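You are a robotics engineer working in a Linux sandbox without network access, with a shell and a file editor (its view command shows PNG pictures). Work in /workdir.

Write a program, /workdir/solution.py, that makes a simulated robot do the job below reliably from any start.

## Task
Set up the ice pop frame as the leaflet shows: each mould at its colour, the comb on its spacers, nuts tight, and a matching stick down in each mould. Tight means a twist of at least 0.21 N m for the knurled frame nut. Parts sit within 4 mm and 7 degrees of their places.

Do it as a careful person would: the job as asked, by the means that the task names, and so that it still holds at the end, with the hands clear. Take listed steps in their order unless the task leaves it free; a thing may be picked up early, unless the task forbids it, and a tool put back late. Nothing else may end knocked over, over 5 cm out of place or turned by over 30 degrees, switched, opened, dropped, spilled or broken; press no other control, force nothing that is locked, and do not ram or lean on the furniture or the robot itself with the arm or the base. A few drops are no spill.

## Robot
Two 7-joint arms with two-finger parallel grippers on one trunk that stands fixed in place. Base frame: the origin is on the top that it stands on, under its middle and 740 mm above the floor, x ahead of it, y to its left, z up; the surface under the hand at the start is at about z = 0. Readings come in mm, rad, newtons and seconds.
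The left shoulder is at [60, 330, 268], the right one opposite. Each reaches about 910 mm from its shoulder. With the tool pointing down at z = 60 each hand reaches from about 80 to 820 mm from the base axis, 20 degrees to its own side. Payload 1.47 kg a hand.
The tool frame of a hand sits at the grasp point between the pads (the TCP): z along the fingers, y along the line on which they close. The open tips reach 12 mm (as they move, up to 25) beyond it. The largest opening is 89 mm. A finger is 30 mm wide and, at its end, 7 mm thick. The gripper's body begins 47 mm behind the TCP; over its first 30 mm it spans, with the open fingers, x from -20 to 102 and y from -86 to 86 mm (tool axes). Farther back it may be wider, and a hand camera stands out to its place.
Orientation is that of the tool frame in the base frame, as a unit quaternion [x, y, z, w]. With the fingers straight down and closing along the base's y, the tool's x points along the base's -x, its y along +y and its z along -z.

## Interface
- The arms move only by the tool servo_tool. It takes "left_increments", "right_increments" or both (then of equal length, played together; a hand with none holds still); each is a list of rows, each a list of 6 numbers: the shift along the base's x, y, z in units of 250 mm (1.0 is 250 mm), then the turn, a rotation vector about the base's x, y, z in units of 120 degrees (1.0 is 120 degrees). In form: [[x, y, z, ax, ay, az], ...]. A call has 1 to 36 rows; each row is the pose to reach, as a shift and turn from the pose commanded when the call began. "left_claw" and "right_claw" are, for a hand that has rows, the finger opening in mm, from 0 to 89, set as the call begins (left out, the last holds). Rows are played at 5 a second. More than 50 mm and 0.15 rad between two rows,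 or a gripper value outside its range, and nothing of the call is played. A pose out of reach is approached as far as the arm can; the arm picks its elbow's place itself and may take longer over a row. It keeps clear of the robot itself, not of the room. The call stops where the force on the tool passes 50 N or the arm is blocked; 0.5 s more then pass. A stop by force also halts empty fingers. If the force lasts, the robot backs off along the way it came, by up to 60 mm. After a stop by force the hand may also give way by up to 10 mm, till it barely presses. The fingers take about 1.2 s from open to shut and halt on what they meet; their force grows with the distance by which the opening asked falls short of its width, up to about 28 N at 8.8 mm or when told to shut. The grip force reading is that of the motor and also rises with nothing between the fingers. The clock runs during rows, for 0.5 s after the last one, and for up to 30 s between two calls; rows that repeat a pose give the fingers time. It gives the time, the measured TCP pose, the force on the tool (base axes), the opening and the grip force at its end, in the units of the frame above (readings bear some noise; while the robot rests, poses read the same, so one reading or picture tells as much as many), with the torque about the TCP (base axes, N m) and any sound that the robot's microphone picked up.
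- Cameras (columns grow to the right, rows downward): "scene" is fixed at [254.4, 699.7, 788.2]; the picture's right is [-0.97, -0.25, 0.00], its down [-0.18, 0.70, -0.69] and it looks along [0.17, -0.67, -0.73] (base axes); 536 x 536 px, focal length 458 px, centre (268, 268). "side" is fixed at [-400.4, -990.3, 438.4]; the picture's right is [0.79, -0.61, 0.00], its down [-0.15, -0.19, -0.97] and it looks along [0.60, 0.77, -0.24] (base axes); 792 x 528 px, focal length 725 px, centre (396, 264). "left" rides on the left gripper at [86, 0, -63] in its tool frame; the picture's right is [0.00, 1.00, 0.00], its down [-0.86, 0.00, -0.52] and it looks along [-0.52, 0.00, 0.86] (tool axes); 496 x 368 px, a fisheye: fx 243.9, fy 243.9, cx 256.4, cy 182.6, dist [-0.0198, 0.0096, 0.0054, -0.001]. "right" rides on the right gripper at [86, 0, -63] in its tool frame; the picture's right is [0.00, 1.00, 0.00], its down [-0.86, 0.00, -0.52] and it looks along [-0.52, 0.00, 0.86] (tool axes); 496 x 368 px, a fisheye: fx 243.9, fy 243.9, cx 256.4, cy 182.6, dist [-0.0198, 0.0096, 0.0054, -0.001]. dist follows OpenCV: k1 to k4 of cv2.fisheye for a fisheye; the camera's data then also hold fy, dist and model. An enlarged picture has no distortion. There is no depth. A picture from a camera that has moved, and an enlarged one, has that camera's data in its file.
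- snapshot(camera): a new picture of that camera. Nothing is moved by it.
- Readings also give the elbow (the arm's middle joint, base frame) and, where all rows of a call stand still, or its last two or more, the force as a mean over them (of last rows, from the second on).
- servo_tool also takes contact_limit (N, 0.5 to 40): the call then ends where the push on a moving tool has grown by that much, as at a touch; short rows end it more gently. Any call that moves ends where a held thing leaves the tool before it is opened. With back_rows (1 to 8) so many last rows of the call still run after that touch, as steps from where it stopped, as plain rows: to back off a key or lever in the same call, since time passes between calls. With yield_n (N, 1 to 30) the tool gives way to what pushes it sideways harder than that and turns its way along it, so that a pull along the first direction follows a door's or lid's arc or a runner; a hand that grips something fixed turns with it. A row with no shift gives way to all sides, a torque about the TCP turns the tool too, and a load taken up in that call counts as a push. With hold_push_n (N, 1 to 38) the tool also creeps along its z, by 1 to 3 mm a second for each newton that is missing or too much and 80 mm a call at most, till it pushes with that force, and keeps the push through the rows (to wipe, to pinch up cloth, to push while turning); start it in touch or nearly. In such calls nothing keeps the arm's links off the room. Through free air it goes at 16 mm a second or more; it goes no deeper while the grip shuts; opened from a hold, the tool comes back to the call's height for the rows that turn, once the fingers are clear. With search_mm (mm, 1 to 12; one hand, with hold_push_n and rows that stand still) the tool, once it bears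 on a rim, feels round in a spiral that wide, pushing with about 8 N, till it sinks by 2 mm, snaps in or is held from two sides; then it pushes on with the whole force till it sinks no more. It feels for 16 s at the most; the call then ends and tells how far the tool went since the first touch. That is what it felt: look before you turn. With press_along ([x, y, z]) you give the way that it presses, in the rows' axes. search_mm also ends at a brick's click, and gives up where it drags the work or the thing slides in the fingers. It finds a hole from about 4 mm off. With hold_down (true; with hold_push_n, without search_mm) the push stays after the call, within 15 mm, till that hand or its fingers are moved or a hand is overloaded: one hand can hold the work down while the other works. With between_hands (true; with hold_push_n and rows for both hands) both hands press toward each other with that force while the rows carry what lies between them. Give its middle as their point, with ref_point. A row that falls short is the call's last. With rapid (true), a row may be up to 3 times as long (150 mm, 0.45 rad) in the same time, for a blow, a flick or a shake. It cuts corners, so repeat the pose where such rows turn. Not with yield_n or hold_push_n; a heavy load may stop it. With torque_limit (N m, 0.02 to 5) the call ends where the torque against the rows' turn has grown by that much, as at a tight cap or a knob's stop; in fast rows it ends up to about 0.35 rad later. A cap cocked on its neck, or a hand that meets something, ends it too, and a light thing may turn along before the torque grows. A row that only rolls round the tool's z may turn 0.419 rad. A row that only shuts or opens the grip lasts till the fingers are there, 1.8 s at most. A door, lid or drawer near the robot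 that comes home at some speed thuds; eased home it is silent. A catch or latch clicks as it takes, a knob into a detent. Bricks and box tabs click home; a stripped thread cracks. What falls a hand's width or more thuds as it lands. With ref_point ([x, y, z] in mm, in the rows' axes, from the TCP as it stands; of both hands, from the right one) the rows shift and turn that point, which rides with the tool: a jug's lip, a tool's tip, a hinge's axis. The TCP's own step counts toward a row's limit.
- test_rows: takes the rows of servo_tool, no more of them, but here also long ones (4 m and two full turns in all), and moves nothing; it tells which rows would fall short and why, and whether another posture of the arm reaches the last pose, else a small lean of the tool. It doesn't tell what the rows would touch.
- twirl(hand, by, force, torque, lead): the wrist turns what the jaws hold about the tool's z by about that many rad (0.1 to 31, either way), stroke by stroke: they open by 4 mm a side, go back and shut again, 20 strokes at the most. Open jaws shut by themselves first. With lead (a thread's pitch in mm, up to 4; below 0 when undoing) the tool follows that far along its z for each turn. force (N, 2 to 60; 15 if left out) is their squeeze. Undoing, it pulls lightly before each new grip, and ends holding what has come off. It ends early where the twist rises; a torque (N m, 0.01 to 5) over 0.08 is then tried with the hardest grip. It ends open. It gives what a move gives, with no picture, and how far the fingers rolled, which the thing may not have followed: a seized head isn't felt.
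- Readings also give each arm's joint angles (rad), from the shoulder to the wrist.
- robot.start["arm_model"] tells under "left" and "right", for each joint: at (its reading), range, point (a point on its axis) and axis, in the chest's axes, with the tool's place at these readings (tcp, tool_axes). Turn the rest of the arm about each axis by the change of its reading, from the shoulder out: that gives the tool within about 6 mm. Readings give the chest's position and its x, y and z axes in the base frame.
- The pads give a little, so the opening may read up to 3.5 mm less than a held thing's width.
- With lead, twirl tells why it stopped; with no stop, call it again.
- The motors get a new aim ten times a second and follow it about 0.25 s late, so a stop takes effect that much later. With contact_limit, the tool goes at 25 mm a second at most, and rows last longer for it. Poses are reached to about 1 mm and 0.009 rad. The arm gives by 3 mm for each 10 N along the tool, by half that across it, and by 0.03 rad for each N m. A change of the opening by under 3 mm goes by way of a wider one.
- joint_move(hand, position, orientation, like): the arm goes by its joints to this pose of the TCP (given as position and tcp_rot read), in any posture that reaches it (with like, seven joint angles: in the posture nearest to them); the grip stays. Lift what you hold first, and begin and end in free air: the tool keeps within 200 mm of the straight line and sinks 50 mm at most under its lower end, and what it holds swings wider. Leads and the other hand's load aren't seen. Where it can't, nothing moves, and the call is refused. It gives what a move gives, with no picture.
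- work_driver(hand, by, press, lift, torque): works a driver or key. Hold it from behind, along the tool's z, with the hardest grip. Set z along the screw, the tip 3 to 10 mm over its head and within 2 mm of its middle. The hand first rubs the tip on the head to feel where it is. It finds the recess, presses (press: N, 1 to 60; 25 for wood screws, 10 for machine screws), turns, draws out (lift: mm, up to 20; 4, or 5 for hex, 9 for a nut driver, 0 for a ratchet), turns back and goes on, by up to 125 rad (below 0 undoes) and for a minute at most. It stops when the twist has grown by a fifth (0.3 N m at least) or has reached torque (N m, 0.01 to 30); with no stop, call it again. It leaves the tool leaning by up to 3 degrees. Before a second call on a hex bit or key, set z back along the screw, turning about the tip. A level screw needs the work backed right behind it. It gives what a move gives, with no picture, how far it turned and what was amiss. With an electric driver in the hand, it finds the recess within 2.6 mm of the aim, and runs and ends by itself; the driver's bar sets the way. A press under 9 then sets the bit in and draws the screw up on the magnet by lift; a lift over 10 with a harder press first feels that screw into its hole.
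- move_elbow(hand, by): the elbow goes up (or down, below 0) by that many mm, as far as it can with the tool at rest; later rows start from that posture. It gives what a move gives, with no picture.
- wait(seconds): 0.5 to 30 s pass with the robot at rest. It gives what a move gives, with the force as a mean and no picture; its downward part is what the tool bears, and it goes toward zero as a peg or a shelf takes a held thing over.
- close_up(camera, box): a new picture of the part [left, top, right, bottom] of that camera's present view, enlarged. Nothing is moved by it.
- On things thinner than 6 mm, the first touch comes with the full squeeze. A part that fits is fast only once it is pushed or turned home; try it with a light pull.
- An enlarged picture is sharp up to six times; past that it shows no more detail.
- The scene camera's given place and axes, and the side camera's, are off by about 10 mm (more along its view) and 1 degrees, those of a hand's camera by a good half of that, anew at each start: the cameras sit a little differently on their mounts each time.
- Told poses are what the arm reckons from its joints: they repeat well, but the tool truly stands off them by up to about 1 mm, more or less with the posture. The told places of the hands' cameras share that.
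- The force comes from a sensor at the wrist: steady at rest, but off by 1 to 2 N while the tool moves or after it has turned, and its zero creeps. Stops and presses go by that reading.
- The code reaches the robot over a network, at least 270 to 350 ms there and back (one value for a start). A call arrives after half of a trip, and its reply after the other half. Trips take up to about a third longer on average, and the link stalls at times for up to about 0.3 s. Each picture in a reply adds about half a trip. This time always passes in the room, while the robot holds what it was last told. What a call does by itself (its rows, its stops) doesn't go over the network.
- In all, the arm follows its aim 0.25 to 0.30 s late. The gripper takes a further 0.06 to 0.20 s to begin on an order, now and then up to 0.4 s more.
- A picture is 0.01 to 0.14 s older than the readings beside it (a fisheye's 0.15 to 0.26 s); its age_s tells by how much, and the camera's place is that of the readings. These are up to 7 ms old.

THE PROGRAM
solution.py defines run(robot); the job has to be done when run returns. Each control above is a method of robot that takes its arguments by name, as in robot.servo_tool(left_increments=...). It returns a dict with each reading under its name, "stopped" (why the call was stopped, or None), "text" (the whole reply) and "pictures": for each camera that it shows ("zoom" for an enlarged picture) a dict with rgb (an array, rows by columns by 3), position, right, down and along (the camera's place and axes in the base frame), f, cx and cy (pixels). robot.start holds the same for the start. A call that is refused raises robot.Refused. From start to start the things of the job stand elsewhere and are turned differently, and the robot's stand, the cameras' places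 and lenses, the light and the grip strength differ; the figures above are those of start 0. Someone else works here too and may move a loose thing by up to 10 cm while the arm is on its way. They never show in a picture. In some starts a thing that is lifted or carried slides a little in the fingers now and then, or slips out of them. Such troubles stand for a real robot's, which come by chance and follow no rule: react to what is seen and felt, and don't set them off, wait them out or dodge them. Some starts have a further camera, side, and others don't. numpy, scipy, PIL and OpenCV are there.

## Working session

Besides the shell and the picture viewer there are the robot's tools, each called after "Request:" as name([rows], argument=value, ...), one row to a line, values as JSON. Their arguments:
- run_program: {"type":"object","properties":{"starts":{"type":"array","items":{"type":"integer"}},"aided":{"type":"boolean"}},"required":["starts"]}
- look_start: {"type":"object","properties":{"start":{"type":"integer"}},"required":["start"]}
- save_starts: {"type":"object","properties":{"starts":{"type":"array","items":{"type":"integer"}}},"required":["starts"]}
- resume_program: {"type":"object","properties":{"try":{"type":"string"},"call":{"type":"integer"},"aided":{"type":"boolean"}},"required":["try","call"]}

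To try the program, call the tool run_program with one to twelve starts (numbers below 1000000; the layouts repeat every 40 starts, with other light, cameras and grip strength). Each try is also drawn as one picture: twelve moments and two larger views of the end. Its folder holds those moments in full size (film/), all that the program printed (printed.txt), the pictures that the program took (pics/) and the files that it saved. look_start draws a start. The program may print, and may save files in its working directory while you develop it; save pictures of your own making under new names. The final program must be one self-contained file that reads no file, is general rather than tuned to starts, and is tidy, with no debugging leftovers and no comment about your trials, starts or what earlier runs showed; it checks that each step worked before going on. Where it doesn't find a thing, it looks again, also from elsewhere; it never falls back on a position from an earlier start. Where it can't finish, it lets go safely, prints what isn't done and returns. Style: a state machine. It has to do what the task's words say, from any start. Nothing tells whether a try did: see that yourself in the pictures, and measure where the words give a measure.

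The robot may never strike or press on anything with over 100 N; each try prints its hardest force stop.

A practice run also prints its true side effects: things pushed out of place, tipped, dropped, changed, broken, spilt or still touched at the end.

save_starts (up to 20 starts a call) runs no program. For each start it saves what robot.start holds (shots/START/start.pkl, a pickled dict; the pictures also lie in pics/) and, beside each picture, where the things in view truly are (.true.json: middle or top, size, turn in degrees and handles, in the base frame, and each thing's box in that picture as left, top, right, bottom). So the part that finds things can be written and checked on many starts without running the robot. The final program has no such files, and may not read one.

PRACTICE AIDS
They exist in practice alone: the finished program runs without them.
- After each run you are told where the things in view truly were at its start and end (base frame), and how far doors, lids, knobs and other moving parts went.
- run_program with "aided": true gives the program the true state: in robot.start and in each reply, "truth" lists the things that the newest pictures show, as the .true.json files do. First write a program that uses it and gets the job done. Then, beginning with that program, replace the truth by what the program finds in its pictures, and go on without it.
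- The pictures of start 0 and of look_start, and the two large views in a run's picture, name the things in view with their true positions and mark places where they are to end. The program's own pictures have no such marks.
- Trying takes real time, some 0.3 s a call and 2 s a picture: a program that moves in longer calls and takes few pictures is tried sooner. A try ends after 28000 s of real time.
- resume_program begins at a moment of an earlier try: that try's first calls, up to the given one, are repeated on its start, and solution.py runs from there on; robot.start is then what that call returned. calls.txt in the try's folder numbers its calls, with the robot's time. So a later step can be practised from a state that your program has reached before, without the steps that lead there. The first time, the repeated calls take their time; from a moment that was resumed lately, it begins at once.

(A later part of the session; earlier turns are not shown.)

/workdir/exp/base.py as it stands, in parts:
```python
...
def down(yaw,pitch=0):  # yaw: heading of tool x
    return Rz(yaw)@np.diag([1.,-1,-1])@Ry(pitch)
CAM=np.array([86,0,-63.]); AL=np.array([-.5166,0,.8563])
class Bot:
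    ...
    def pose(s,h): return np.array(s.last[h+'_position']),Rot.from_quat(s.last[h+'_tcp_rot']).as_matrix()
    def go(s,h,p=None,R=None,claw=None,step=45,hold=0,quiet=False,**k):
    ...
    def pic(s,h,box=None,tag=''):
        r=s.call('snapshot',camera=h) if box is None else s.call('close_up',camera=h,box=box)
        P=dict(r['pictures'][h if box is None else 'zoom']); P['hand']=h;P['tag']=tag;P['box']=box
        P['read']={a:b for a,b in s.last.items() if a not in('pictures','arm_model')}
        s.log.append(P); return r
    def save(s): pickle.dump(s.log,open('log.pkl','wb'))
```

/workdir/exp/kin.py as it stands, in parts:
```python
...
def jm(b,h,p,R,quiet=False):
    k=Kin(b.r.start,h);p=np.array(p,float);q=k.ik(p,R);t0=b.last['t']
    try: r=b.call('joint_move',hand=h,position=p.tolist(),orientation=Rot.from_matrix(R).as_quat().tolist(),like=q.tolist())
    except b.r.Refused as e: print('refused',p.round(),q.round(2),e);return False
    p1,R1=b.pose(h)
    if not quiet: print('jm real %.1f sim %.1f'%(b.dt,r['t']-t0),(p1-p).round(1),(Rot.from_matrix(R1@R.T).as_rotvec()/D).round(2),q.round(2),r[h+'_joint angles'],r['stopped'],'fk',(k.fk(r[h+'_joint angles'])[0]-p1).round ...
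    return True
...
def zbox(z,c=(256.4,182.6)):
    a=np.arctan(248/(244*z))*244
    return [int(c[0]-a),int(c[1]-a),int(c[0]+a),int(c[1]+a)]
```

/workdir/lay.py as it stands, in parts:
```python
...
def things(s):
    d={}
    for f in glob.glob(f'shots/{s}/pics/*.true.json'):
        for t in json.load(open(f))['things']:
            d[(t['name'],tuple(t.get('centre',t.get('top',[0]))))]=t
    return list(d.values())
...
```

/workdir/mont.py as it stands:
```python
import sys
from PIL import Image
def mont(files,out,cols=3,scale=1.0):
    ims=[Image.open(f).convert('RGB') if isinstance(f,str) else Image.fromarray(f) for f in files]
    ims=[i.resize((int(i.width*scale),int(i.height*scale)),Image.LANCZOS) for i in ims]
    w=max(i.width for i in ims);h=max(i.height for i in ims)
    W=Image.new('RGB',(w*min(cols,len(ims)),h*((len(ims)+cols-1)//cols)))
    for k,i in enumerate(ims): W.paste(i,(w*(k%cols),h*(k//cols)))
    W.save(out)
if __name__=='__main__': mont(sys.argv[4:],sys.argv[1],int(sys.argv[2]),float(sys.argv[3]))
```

```bash
cd /workdir; d=$(ls -d runs/*|tail -1); head -24 $d/printed.txt; python3 mont.py v/a.png 6 .66 $(ls $d/pics/*.png | grep -v 000_)
```

```text
jm real 5.9 sim 6.8 [ 0.   0.2 -0.3] [-0.08  0.08  0.08] [-0.94 -0.84  0.    2.42  0.    1.56 -2.51] [-0.859, -0.843, -0.045, 2.423, -0.037, 1.562, -2.461] None fk [-0.4  0.2 -0.5]
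jm real 2.0 sim 2.5 [-0.1  0.2 -0.4] [-0.24 -0.08  0.16] [ 0.23 -0.44  0.    2.26 -0.    1.32 -1.34] [0.222, -0.445, 0.005, 2.264, 0.005, 1.319, -1.342] None fk [ 0.1  0.5 -0.2]
left n 8 real 2.1 sim 2.5 err [ 0.2 -0.8  0.4] [0.24 0.08 0.16] q [0.534, 0.278, 0.426, 1.651, -0.12, 1.243, -0.585] None []
left n 8 real 2.6 sim 3.3 err [-0.2 -0.6  0.4] [-0.08  0.08 -0.16] q [0.206, -0.442, 0.021, 2.257, 0.01, 1.326, -1.351] None []
left n 12 real 3.5 sim 3.2 err [0.3 0.5 0.2] [0.11 0.11 0.  ] q [-0.527, -0.798, -0.386, 2.583, -0.283, 1.326, -0.733] None []
left n 12 real 3.8 sim 4.1 err [-0.6  1.6 -0.3] [-0.    0.16 -0.16] q [0.246, -0.442, -0.014, 2.26, -0.007, 1.326, -1.34] None []
left n 8 real 2.6 sim 2.5 err [ 0.3  0.1 -0.6] [ 0.3  -0.2  -0.02] q [0.297, -1.072, 0.625, 2.604, 0.534, 1.524, 0.079] None []
left n 8 real 3.0 sim 3.3 err [-0.5 -1.   0.1] [-0.24  0.08 -0.16] q [0.237, -0.442, -0.005, 2.258, 0.002, 1.326, -1.339] None []
left n 17 real 4.8 sim 5.1 err [ 1.  -0.1  0. ] [-0.22 -0.08 -0.01] q [-0.171, -0.468, 0.323, 2.255, 0.152, 1.335, 0.784] None []
left n 17 real 4.5 sim 4.3 err [ 0.1 -0.2  0.5] [-0.    0.16  0.16] q [0.262, -0.44, -0.026, 2.255, -0.01, 1.328, -1.328] None []
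left n 1 real 2.4 sim 3.1 err [0.1 0.  0.1] [0. 0. 0.] q [0.262, -0.44, -0.024, 2.255, -0.01, 1.328, -1.325] None []
jm real 2.9 sim 3.0 [ 0.1 -0.1  0.4] [-0.02 -0.23  0.07] [ 0.97  0.    0.    1.9  -0.    1.23 -2.38] [0.855, 0.002, 0.12, 1.906, -0.002, 1.232, -2.375] None fk [ 0.2  0.2 -0.4]
jm real 1.9 sim 2.3 [ 0.7  1.4 -0.5] [0.18 0.16 0.33] [ 0.74  0.18  0.    1.69  0.36  1.31 -1.72] [0.717, 0.176, 0.016, 1.691, 0.358, 1.312, -1.716] None fk [ 0.4  0.2 -0. ]
jm real 3.0 sim 3.0 [0.3 0.1 0.4] [-0.1   0.15 -0.1 ] [ 0.86  0.05  0.    1.89  0.14  0.97 -0.52] [0.831, 0.045, 0.023, 1.895, 0.141, 0.969, -0.524] None fk [0.1 0.8 0.2]
jm real 3.5 sim 4.3 [ 0.  -0.2  0.1] [ 0.07  0.32 -0.14] [ 1.07 -0.17  0.    2.21 -0.57  0.81  1.2 ] [0.991, -0.169, 0.075, 2.21, -0.545, 0.808, 1.18] None fk [0.6 0.4 0. ]
jm real 1.9 sim 2.4 [-0.3  0.   0.3] [-0.13 -0.15  0.11] [ 0.89  0.19  0.    1.65 -0.17  1.37  1.98] [0.873, 0.187, 0.024, 1.649, -0.171, 1.37, 1.986] None fk [ 0.5  0.1 -0.4]
refused [210. 209. 123.] [-0.17 -2.95  0.    3.56  0.63  2.24 -0.76] it found no way there; nothing moved
refused [173. 100. 118.] [ 1.14 -1.35  0.    3.41 -0.09  0.55  0.15] it found no way there; nothing moved
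jm real 3.4 sim 3.4 [ 0.2  0.3 -0.8] [ 0.    0.34 -0.23] [-0.39 -0.16  0.    2.45 -0.    0.85 -0.39] [-0.391, -0.152, -0.003, 2.447, -0.003, 0.85, -0.394] None fk [0.2 0.2 0.3]
left n 3 real 1.4 sim 1.5 err [-0.5 -0.2  0.4] [0. 0. 0.] q [-0.384, 0.127, -0.01, 2.539, -0.002, 0.482, -0.396] None []
89 88.7 0.0 [420.4, 480.4, 12.0] [-0.4, -0.1, 0.4] stopped in row 21 (left hand): the force on the tool changed by as much as was asked; the commanded pose now lies on the row's line, as far along as the tool got
60 59.8 0.1 [420.2, 480.3, 21.0] [-0.1, 0.2, 0.2] stopped in row 10 (left hand): the force on the tool changed by as much as was asked; the commanded pose now lies on the row's line, as far along as the tool got
36 36.0 0.1 [419.8, 479.8, 24.2] [-0.2, 0.0, 0.1] stopped in row 7 (left hand): the force on the tool changed by as much as was asked; the commanded pose now lies on the row's line, as far along as the tool got
20 20.1 0.0 [419.8, 479.9, 24.9] [0.1, 0.1, 0.6] stopped in row 6 (left hand): the force on the tool changed by as much as was asked; the commanded pose now lies on the row's line, as far along as the tool got
```

View /workdir/v/a.png

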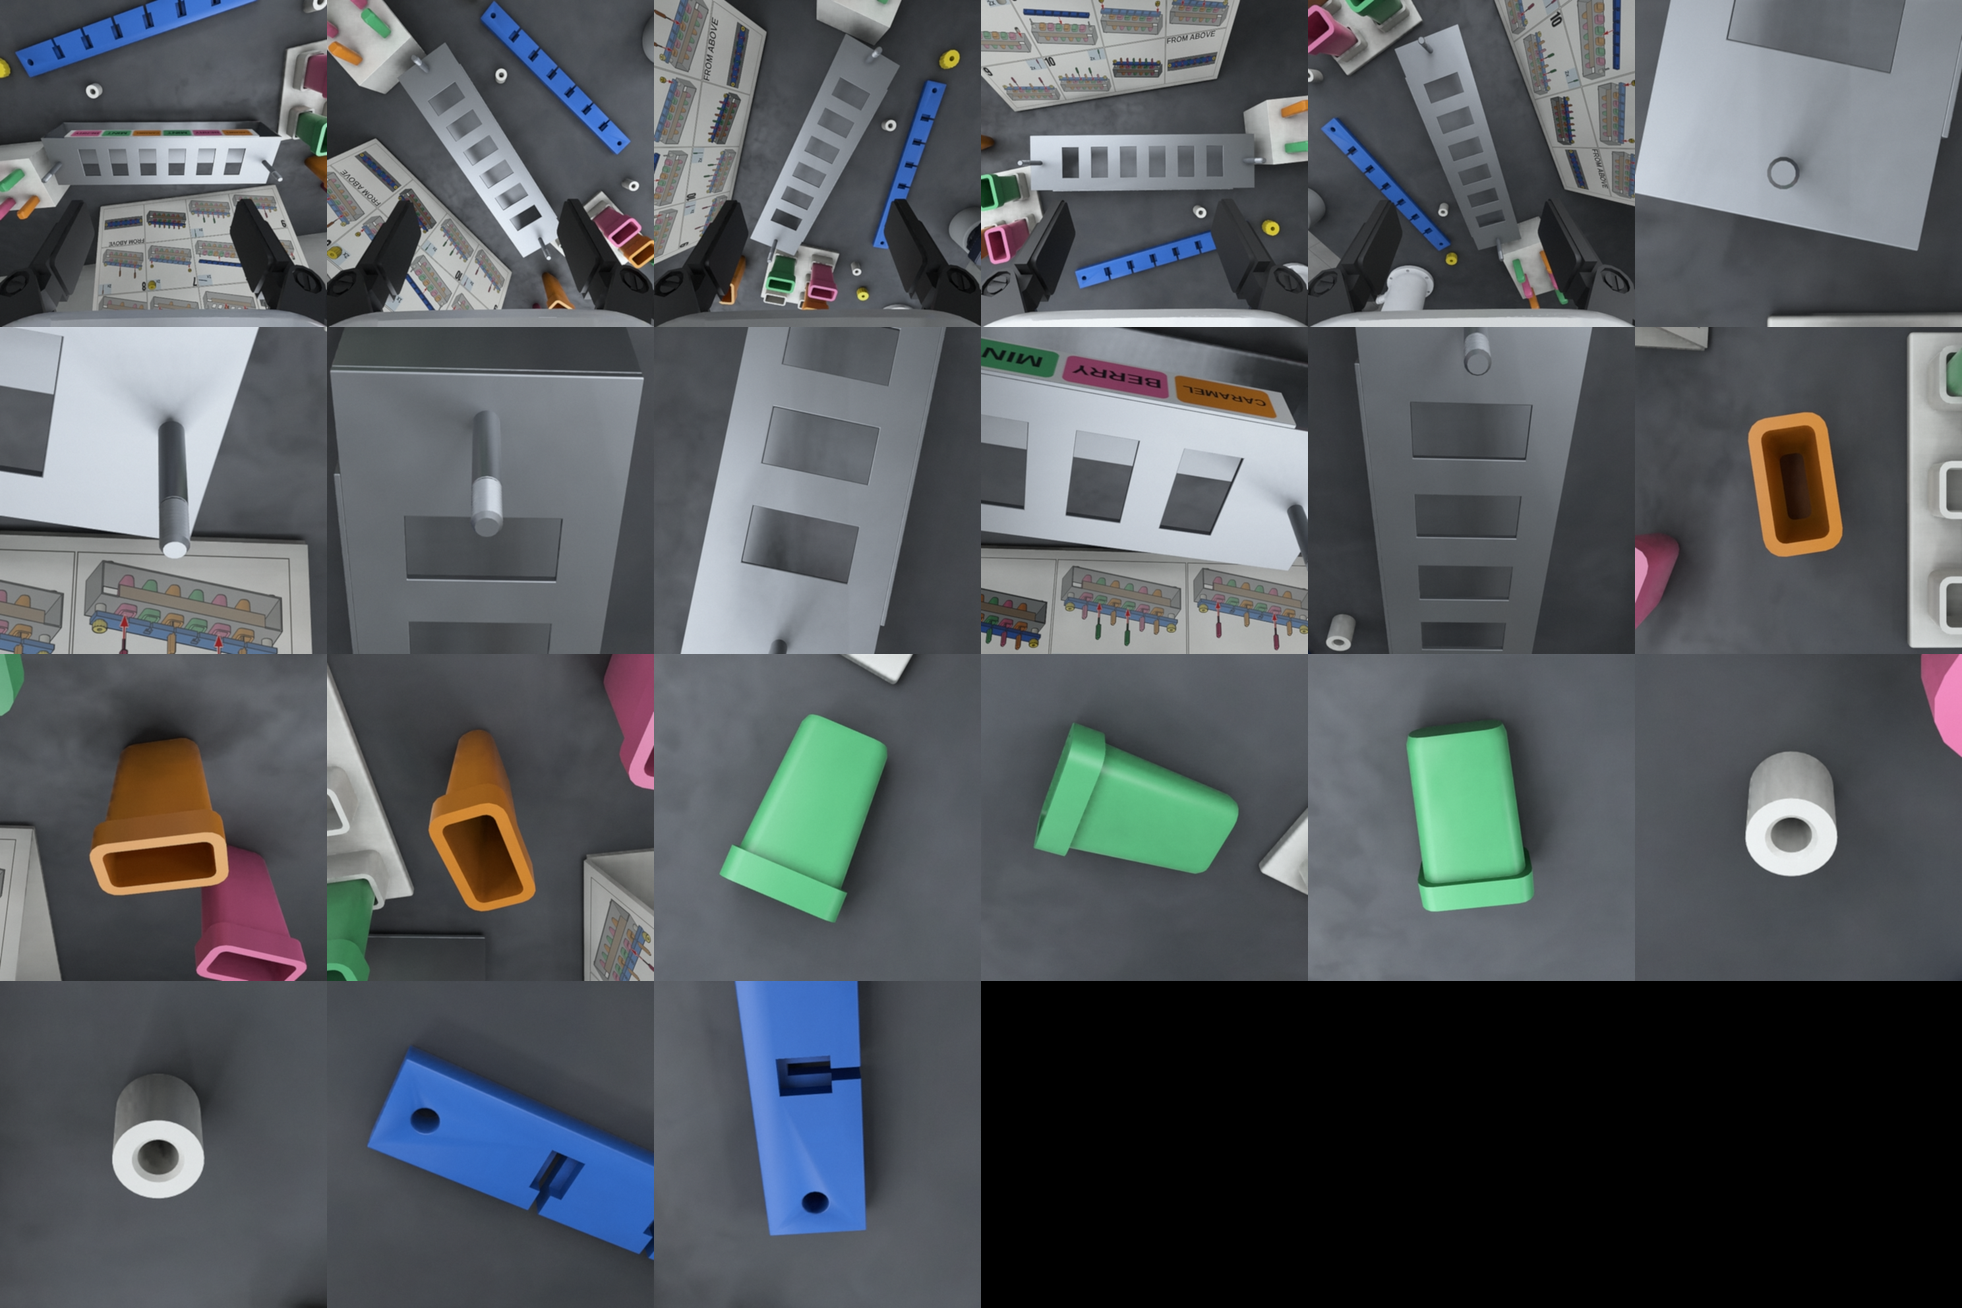

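```bash
cd /workdir; cat >> exp/kin.py <<'E'
import cv2
def rays(P,uv):
    x=(np.array(uv,float)+.5-[P['cx'],P['cy']])/P['f']
    if 'dist' in P:
        r=np.linalg.norm(x);t=r
        for i in range(8): t=r/(1+sum(k*t**(2*j+2) for j,k in enumerate(P['dist'])))
        x=x/r*np.tan(t)
    return P['right']*x[0]+P['down']*x[1]+P['along']
def pix(b,h,X):
    p,R=b.pose(h);c=R.T@(np.array(X)-p)-CAM;v=np.array([c[1],c@[-.8563,0,-.5166],c@AL]);r=np.hypot(*v[:2]);t=np.arctan2(r,v[2]);t*=1-.0198*t*t+.0096*t**4
    return np.array([256.4,182.6])+243.9*t*v[:2]/r
def yellow(b,h,near,z):
    b.pic(h,zbox(2.5,pix(b,h,[*near,z])),'nut');P=b.log[-1];H=cv2.cvtColor(P['rgb'],cv2.COLOR_RGB2HSV);m=(H[...,0]>22)&(H[...,0]<35)&(H[...,1]>120)
    v,u=np.nonzero(m);d=rays(P,[u.mean(),v.mean()]);return P['position']+d*(z-P['position'][2])/d[2]
def intool(b,h,x):
    p,R=b.pose(h);return p+R@np.array(x,float)
def zoomat(b,h,X,z,tag): return b.pic(h,zbox(z,pix(b,h,X)),tag)
E
cat exp/base.py exp/kin.py - > solution.py <<'E'
def run(robot):
    b=Bot(robot); L,R='left','right'
    try:
        jm(b,R,[330,-250,250],down(-90*D,-60*D))
        jm(b,L,[330,60,330],down(0*D)); zoomat(b,R,[330,60,380],1.6,'grip_side')
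        b.go(L,claw=20,hold=4); zoomat(b,R,[330,60,340],3,'grip_side')
        jm(b,L,[330,60,330],down(90*D)); zoomat(b,R,[330,60,380],1.6,'grip_back'); zoomat(b,R,[330,60,340],4,'grip_back');zoomat(b,L,intool(b,L,[0,0,10]),2,'own')
        b.go(L,claw=60,hold=4); zoomat(b,R,[330,60,340],4,'grip_back');zoomat(b,L,intool(b,L,[0,0,10]),2,'own')
        b.go(L,claw=89,hold=4); zoomat(b,R,[330,60,340],3,'grip_back');zoomat(b,L,intool(b,L,[0,0,10]),1.5,'own')
        jm(b,L,[330,200,200],down(90*D,-75*D))
        jm(b,R,[427,-332,200],down(-96*D));zoomat(b,R,[400,-370,100],2,'sticks')
        b.go(R,[427,-332,150],claw=34,hold=2);b.go(R,[427,-332,123],step=10);r=b.go(R,claw=0);print(r['right_gripper_width'],r['right_gripper_force'])
        b.go(R,[427,-332,300],step=20);b.pic(R,None,'stick_own');zoomat(b,R,intool(b,R,[0,0,50]),2.2,'stick_own')
        b.go(R,[330,0,350],down(-90*D));zoomat(b,L,[330,0,290],3.2,'stick');b.go(R,[330,0,350],down(0*D));zoomat(b,L,[330,0,290],3.2,'stick')
        b.go(R,[427,-332,300],down(-96*D));b.go(R,[427,-332,215]);b.go(R,[427,-332,123],step=5,contact_limit=6);b.go(R,claw=34);b.go(R,[427,-332,230])
        jm(b,R,[230,-290,110],down(0*D));n=yellow(b,R,[215,-290],10);print(n)
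        b.go(R,[n[0],n[1],70],claw=50,hold=2);n=yellow(b,R,n[:2],10);print(n)
        jm(b,R,[n[0],n[1],70],down(90*D));n2=yellow(b,R,n[:2],10);print(n2);n=(n+n2)/2
        b.go(R,[n[0],n[1],33],step=10);r=b.go(R,claw=0);print(r['right_gripper_width'],r['right_gripper_force'])
        b.go(R,[n[0]+20,n[1],200],step=20);zoomat(b,R,intool(b,R,[0,0,22]),5,'nut_own')
        jm(b,R,[330,0,330],down(0*D));zoomat(b,L,[330,0,305],6,'nut');b.go(R,[330,0,430]);zoomat(b,L,[330,0,405],6,'nut')
        jm(b,R,[280,-520,200],down(-90*D));b.go(R,[280,-520,45]);b.go(R,[280,-520,30],step=2,contact_limit=3);b.go(R,claw=60);b.go(R,[280,-520,230])
        jm(b,R,[203,-82,150],down(94*D));b.go(R,[203,-82,27],step=25);r=b.go(R,claw=0);print(r['right_gripper_width'],r['right_gripper_force'])
        r=b.go(R,[203,-82,250],step=20,hold=2);print(r['right_wrist_force']);b.pic(R,None,'comb_own')
        b.go(R,[330,-100,430]);zoomat(b,L,intool(b,R,[140,0,27]),3,'comb');zoomat(b,L,intool(b,R,[165,0,27]),6,'comb');b.pic(L,None,'comb')
    finally: b.save()
E
```

```text
(no output)
```

Request:
run_program(starts=[0])

```text
start 0: the program crashed; ended at 9 s after 3 calls; force stops 0; side effects: none; picture: runs/006_start0/film.png
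truly, at the start (base frame, mm): ice pop frame middle [396.0, -80.0, 65.0], turned -102.0 degrees; orange pop mould middle [505.0, 233.0, 42.0], turned 9.0 degrees; pink pop mould middle [317.0, 175.0, 50.0], turned -90.0 degrees; green pop mould middle [283.0, 400.0, 13.0], turned -83.0 degrees; orange pop mould middle [317.0, 235.0, 50.0], turned -90.0 degrees; green pop mould middle [403.0, 175.0, 50.0], turned -90.0 degrees; pink pop mould middle [587.0, 281.0, 42.0], turned 158.0 degrees; orange pop stick middle [356.0, -421.0, 62.0], turned -96.0 degrees; pink pop stick middle [421.0, -380.0, 62.0], turned -96.0 degrees; green pop stick middle [416.0, -428.0, 62.0], turned -96.0 degrees; orange pop stick middle [427.0, -332.0, 62.0], turned -96.0 degrees; green pop stick middle [367.0, -326.0, 62.0], turned -96.0 degrees; pink pop stick middle [362.0, -374.0, 62.0], turned -96.0 degrees; stick comb middle [203.0, -82.0, 6.0], turned -86.0 degrees; spacer middle [230.0, 174.0, 11.0], turned -50.0 degrees; spacer middle [274.0, -171.0, 11.0], turned -34.0 degrees
truly, at the end (base frame, mm): ice pop frame middle [396.0, -80.0, 65.0], turned -102.0 degrees; orange pop mould middle [505.0, 233.0, 42.0], turned 9.0 degrees; pink pop mould middle [317.0, 175.0, 50.0], turned -90.0 degrees; green pop mould middle [283.0, 400.0, 13.0], turned -83.0 degrees; orange pop mould middle [317.0, 235.0, 50.0], turned -90.0 degrees; green pop mould middle [403.0, 175.0, 50.0], turned -90.0 degrees; pink pop mould middle [587.0, 281.0, 42.0], turned 158.0 degrees; orange pop stick middle [356.0, -421.0, 62.0], turned -96.0 degrees; pink pop stick middle [421.0, -380.0, 62.0], turned -96.0 degrees; green pop stick middle [416.0, -428.0, 62.0], turned -96.0 degrees; orange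 pop stick middle [427.0, -332.0, 62.0], turned -96.0 degrees; green pop stick middle [367.0, -326.0, 62.0], turned -96.0 degrees; pink pop stick middle [362.0, -374.0, 62.0], turned -96.0 degrees; stick comb middle [203.0, -82.0, 6.0], turned -86.0 degrees; spacer middle [230.0, 174.0, 11.0], turned -50.0 degrees; spacer middle [274.0, -171.0, 11.0], turned -34.0 degrees
jm real 2.6 sim 3.2 [-0.4 -0.1  0.4] [-0.13 -0.08  0.14] [-0.47 -0.46  0.    2.65  0.89  1.6   0.82] [-0.483, -0.464, 0.016, 2.651, 0.887, 1.606, 0.812] None fk [-0.4  0.5 -0.5]
jm real 5.8 sim 4.8 [ 0.4 -0.2  0.1] [-0.11  0.   -0.11] [ 0.79 -0.33  0.    2.08 -0.    1.39  0.79] [0.723, -0.33, 0.052, 2.08, 0.017, 1.389, 0.768] None fk [-0.1  0.3  0.3]
Traceback (most recent call last):
  File "solution.py", line 87, in run
    jm(b,L,[330,60,330],down(0*D)); zoomat(b,R,[330,60,380],1.6,'grip_side')
                                    ~~~~~~^^^^^^^^^^^^^^^^^^^^^^^^^^^^^^^^^^
  File "solution.py", line 82, in zoomat
    def zoomat(b,h,X,z,tag): return b.pic(h,zbox(z,pix(b,h,X)),tag)
                                    ~~~~~^^^^^^^^^^^^^^^^^^^^^^^^^^
  File "solution.py", line 28, in pic
    r=s.call('snapshot',camera=h) if box is None else s.call('close_up',camera=h,box=box)
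                                                      ~~~~~~^^^^^^^^^^^^^^^^^^^^^^^^^^^^^
  File "solution.py", line 13, in call
    t=time.time(); r=getattr(s.r,name)(**k); s.dt=time.time()-t
                     ~~~~~~~~~~~~~~~~~^^^^^
Refused: 413 is not a number from 0 to 368
```

```bash
cd /workdir; d=$(ls -d runs/*|tail -1); grep -v -e ^jm -e ' n ' $d/printed.txt; python3 mont.py v/a.png 5 .8 $(ls $d/pics/*.png | grep -v 000_)
```

```text
Traceback (most recent call last):
  File "solution.py", line 87, in run
    jm(b,L,[330,60,330],down(0*D)); zoomat(b,R,[330,60,380],1.6,'grip_side')
                                    ~~~~~~^^^^^^^^^^^^^^^^^^^^^^^^^^^^^^^^^^
  File "solution.py", line 82, in zoomat
    def zoomat(b,h,X,z,tag): return b.pic(h,zbox(z,pix(b,h,X)),tag)
                                    ~~~~~^^^^^^^^^^^^^^^^^^^^^^^^^^
  File "solution.py", line 28, in pic
    r=s.call('snapshot',camera=h) if box is None else s.call('close_up',camera=h,box=box)
                                                      ~~~~~~^^^^^^^^^^^^^^^^^^^^^^^^^^^^^
  File "solution.py", line 13, in call
    t=time.time(); r=getattr(s.r,name)(**k); s.dt=time.time()-t
                     ~~~~~~~~~~~~~~~~~^^^^^
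Refused: 413 is not a number from 0 to 368
Traceback (most recent call last):
  File "/workdir/mont.py", line 10, in <module>
    if __name__=='__main__': mont(sys.argv[4:],sys.argv[1],int(sys.argv[2]),float(sys.argv[3]))
                             ~~~~^^^^^^^^^^^^^^^^^^^^^^^^^^^^^^^^^^^^^^^^^^^^^^^^^^^^^^^^^^^^^^
  File "/workdir/mont.py", line 6, in mont
    w=max(i.width for i in ims);h=max(i.height for i in ims)
ValueError: max() iterable argument is empty
```

View /workdir/v/a.png

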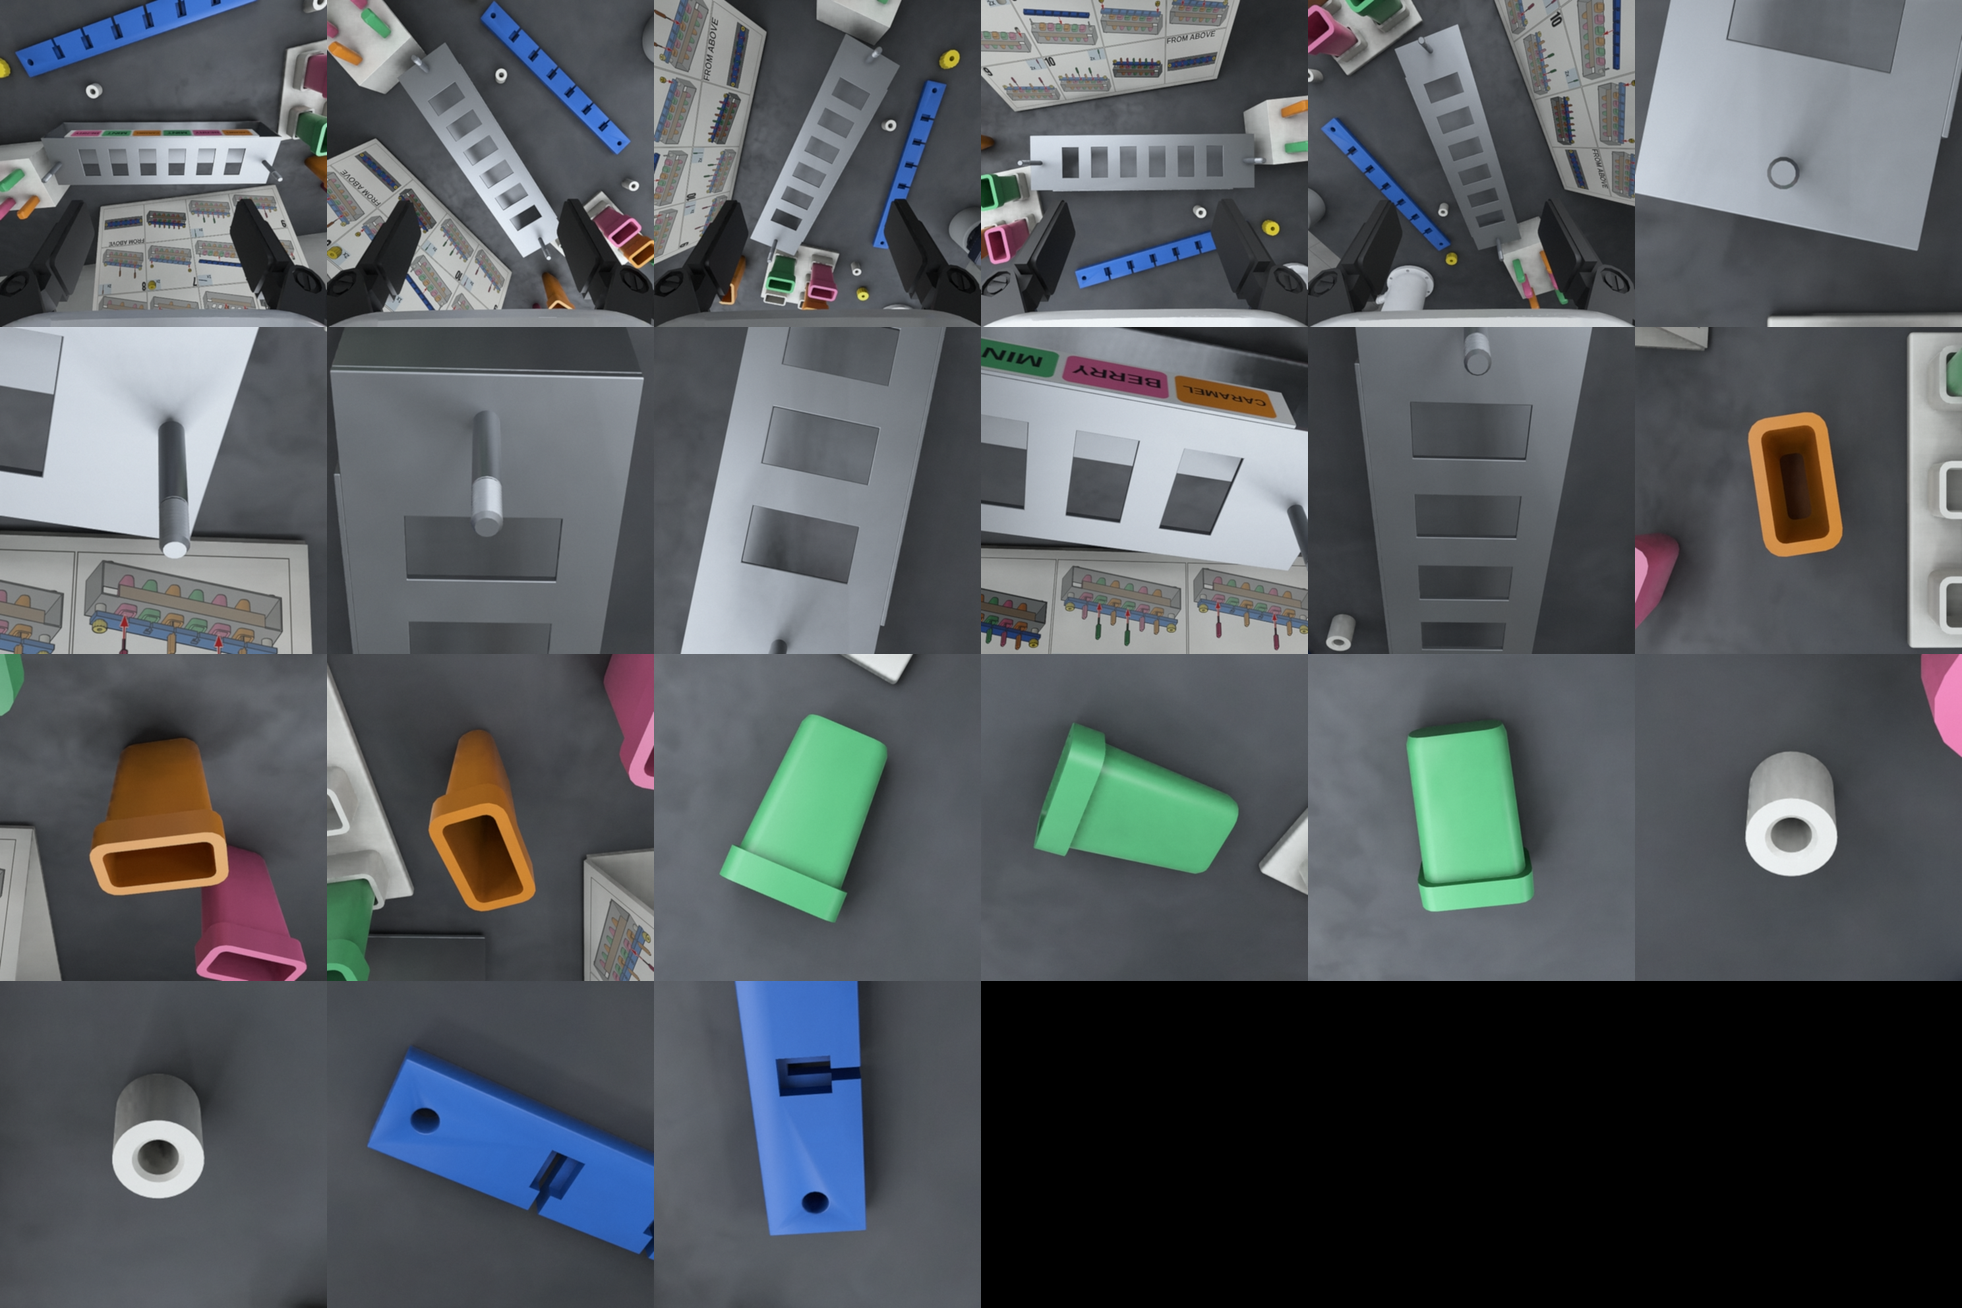

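```bash
cd /workdir; for f in exp/kin.py solution.py; do sed -i 's/^    return \[int(c\[0\]-a)/    c=np.clip(c,a,[496-a,368-a]); return [int(c[0]-a)/' $f; done; sed -i 's/jm(b,R,\[330,-250,250\]/jm(b,R,[330,-250,400]/; s/jm(b,L,\[330,200,200\],down(90\*D,-75\*D))/jm(b,L,[330,200,330],down(90*D,-65*D))/' solution.py
```

```text
(no output)
```

Request:
run_program(starts=[0])

```text
start 0: the program ran to its end; ended at 100 s after 61 calls; force stops 0; side effects: pop comb is still touched; picture: runs/007_start0/film.png
truly, at the start (base frame, mm): ice pop frame middle [396.0, -80.0, 65.0], turned -102.0 degrees; orange pop mould middle [505.0, 233.0, 42.0], turned 9.0 degrees; pink pop mould middle [317.0, 175.0, 50.0], turned -90.0 degrees; green pop mould middle [283.0, 400.0, 13.0], turned -83.0 degrees; orange pop mould middle [317.0, 235.0, 50.0], turned -90.0 degrees; green pop mould middle [403.0, 175.0, 50.0], turned -90.0 degrees; pink pop mould middle [587.0, 281.0, 42.0], turned 158.0 degrees; orange pop stick middle [356.0, -421.0, 62.0], turned -96.0 degrees; pink pop stick middle [421.0, -380.0, 62.0], turned -96.0 degrees; green pop stick middle [416.0, -428.0, 62.0], turned -96.0 degrees; orange pop stick middle [427.0, -332.0, 62.0], turned -96.0 degrees; green pop stick middle [367.0, -326.0, 62.0], turned -96.0 degrees; pink pop stick middle [362.0, -374.0, 62.0], turned -96.0 degrees; stick comb middle [203.0, -82.0, 6.0], turned -86.0 degrees; spacer middle [230.0, 174.0, 11.0], turned -50.0 degrees; spacer middle [274.0, -171.0, 11.0], turned -34.0 degrees
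truly, at the end (base frame, mm): ice pop frame middle [396.0, -80.0, 65.0], turned -102.0 degrees; orange pop mould middle [505.0, 233.0, 42.0], turned 9.0 degrees; pink pop mould middle [317.0, 175.0, 50.0], turned -90.0 degrees; green pop mould middle [283.0, 400.0, 13.0], turned -83.0 degrees; orange pop mould middle [317.0, 235.0, 50.0], turned -90.0 degrees; green pop mould middle [403.0, 175.0, 50.0], turned -90.0 degrees; pink pop mould middle [587.0, 281.0, 42.0], turned 158.0 degrees; orange pop stick middle [356.0, -421.0, 62.0], turned -96.0 degrees; pink pop stick middle [421.0, -380.0, 62.0], turned -96.0 degrees; green pop stick middle [416.0, -428.0, 62.0], turned -96.0 degrees; orange pop stick middle [427.0, -332.0, 62.0], turned -96.0 degrees; green pop stick middle [367.0, -326.0, 62.0], turned -96.0 degrees; pink pop stick middle [362.0, -374.0, 62.0], turned -96.0 degrees; stick comb middle [330.0, -99.0, 409.0], turned -86.0 degrees; spacer middle [230.0, 174.0, 11.0], turned -50.0 degrees; spacer middle [274.0, -171.0, 11.0], turned -34.0 degrees
0.108, -1.136, 0.173, 3.163, 0.178, 1.117, 0.101] None fk [-0.9 -0.1 -0.7]
[ 204.0032366  -307.82923443   10.        ]
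right n 2 real 2.2 sim 2.2 err [24.6 16.6 37.9] [-0.    0.   -0.11] q [-0.042, -1.178, 0.379, 3.161, 0.386, 1.162, -0.052] None []
[ 204.46728057 -307.59710428   10.        ]
refused [ 204. -308.   70.] [ 0.15 -1.35  0.    3.33  0.    1.16 -1.42] it found no way there; nothing moved
[ 204.44966804 -307.51232433   10.        ]
right n 9 real 1.5 sim 2.4 err [24.1 16.4 74.9] [0. 0. 0.] q [-0.042, -1.178, 0.379, 3.161, 0.386, 1.162, -0.052] None []
right n 1 real 2.4 sim 1.9 err [ 0.   0.  -0.1] [0. 0. 0.] q [-0.042, -1.178, 0.379, 3.161, 0.386, 1.162, -0.052] None []
0.0 22.6
right n 5 real 3.4 sim 1.9 err [-0.5 -0.2  0.1] [ 0.   -0.11 -0.  ] q [-0.173, -1.272, 0.23, 2.93, 0.225, 1.478, -0.127] None []
jm real 4.6 sim 3.6 [ 0.2 -0.4  0. ] [ 0.    0.   -0.23] [ 0.88 -0.18  0.    1.94  0.    1.38  0.88] [0.848, -0.18, 0.031, 1.943, 0.005, 1.381, 0.883] None fk [ 0.3 -0.8 -0.9]
right n 3 real 3.4 sim 2.8 err [ 0.1  0.6 -0.8] [0. 0. 0.] q [0.834, -0.117, 0.047, 1.588, 0.005, 1.67, 0.885] None []
jm real 4.7 sim 3.5 [-0.4  0.3 -0.2] [-0.08 -0.08 -0.  ] [-0.71 -0.61  0.    2.66  0.    1.08  0.86] [-0.714, -0.609, 0.0, 2.667, 0.002, 1.084, 0.857] None fk [-0.   0.2 -0.3]
right n 4 real 3.3 sim 1.7 err [0.4 0.  0. ] [0.32 0.16 0.  ] q [-0.707, -0.192, -0.005, 2.878, 0.0, 0.459, 0.86] None []
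right n 8 real 4.0 sim 2.5 err [ 0.  -0.1 -0.3] [-0.24 -0.08  0.  ] q [-0.707, -0.126, -0.005, 2.885, 0.0, 0.382, 0.859] None []
right n 1 real 1.9 sim 1.9 err [ 0.1 -0.1  0. ] [0. 0. 0.] q [-0.707, -0.126, -0.005, 2.885, -0.002, 0.382, 0.859] None []
right n 5 real 2.3 sim 2.1 err [-0.2 -0.2  0.5] [ 0.   -0.16  0.  ] q [-0.702, -0.637, -0.01, 2.595, -0.005, 1.182, 0.864] None []
jm real 3.6 sim 3.0 [0.1 0.5 0.1] [-0.16 -0.01  0.46] [ 1.05 -0.55  0.    2.78  0.    0.91 -0.59] [1.031, -0.545, 0.017, 2.775, 0.01, 0.913, -0.606] None fk [0.4 0.  0.1]
right n 5 real 2.8 sim 1.9 err [-0.5 -0.9 -0.6] [-0.01  0.16 -0.25] q [1.018, -0.126, 0.033, 2.901, 0.012, 0.37, -0.606] None []
right n 1 real 3.5 sim 1.9 err [0.  0.  0.3] [ 0.16  0.01 -0.  ] q [1.019, -0.129, 0.031, 2.904, 0.012, 0.368, -0.606] None []
36.0 27.7
right n 12 real 7.5 sim 3.6 err [0.5 0.7 0.5] [0. 0. 0.] q [1.028, -0.66, 0.017, 2.552, 0.01, 1.251, -0.607] None []
[-0.1, 0.1, -1.9]
right n 5 real 3.1 sim 2.4 err [ 0.2 -0.4 -0.1] [0. 0. 0.] q [0.932, -0.361, -0.169, 1.812, -0.059, 1.688, -0.878] None []
```

```bash
cd /workdir; d=$(ls -d runs/*|tail -1); grep -v -e ^jm -e ' n ' $d/printed.txt; python3 mont.py v/a.png 5 .8 $(ls $d/pics/*.png | grep -v 000_)
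```

```text
16.0 27.6
[ 204.0032366  -307.82923443   10.        ]
[ 204.46728057 -307.59710428   10.        ]
refused [ 204. -308.   70.] [ 0.15 -1.35  0.    3.33  0.    1.16 -1.42] it found no way there; nothing moved
[ 204.44966804 -307.51232433   10.        ]
0.0 22.6
36.0 27.7
[-0.1, 0.1, -1.9]
```

View /workdir/v/a.png

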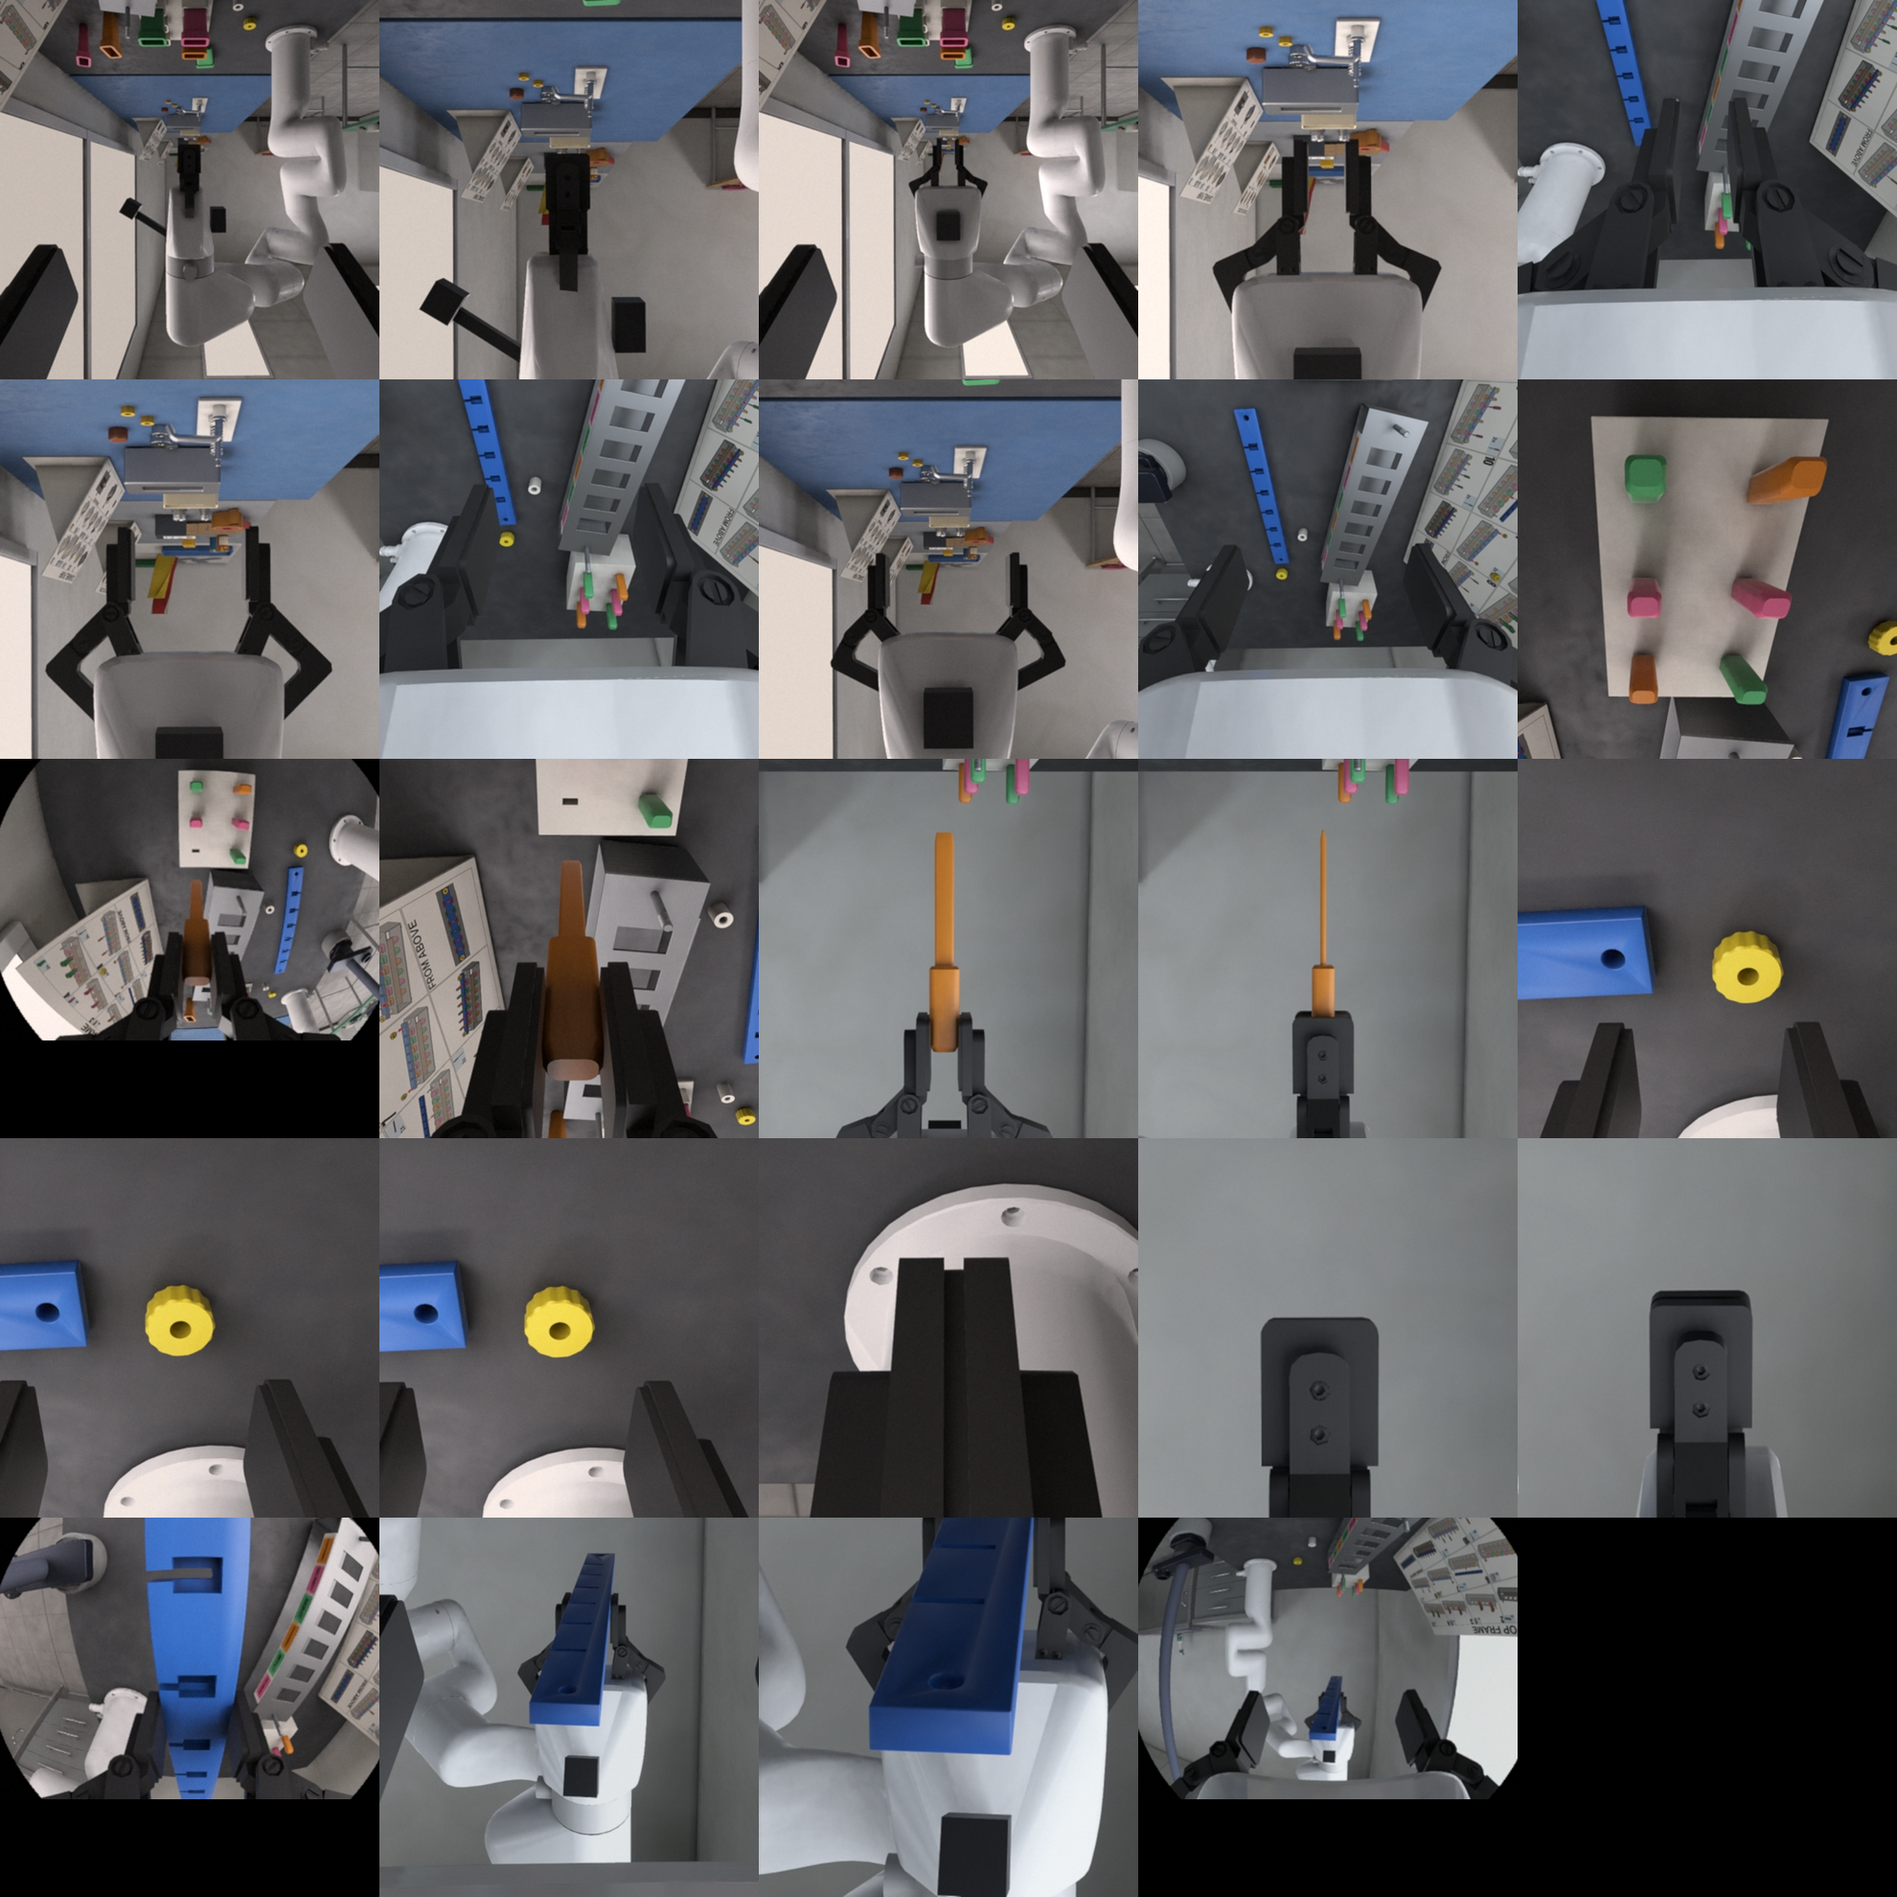

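```bash
cd /workdir; python3 mont.py v/a.png 4 .9 $(for s in 6 7 12 13 21 26 33 39; do echo shots/$s/pics/000_scene.png; done); python3 -c "
from lay import *
for s in range(40):
    for t in things(s):
        if 0<t['tilt']<80 or (t['tilt']==0 and 'mould' in t['name'] and t['centre'][2] not in (42,50)) or (t['tilt']>80 and t['centre'][2]!=13): print(s,t)
"
```

```text
6 {'name': 'green pop mould', 'centre': [387.0, 249.0, 37.0], 'size': [32.0, 56.0, 84.0], 'yaw': -111.0, 'tilt': 46, 'foot_top_z': [-7.0, 81.0], 'box': [229, 47, 290, 99]}
12 {'name': 'pink pop mould', 'centre': [306.0, 169.0, 44.0], 'size': [32.0, 56.0, 84.0], 'yaw': 145.0, 'tilt': 37, 'foot_top_z': [-7.0, 95.0], 'box': [278, 49, 341, 100]}
16 {'name': 'green pop mould', 'centre': [366.0, 431.0, 25.0], 'size': [32.0, 56.0, 84.0], 'yaw': 1.0, 'tilt': 85, 'foot_top_z': [-6.0, 57.0], 'box': [436, 104, 489, 137]}
32 {'name': 'pink pop mould', 'centre': [317.0, 172.0, 44.0], 'size': [32.0, 56.0, 84.0], 'yaw': 104.0, 'tilt': 21, 'foot_top_z': [-3.0, 92.0], 'box': [275, 53, 310, 98]}
```

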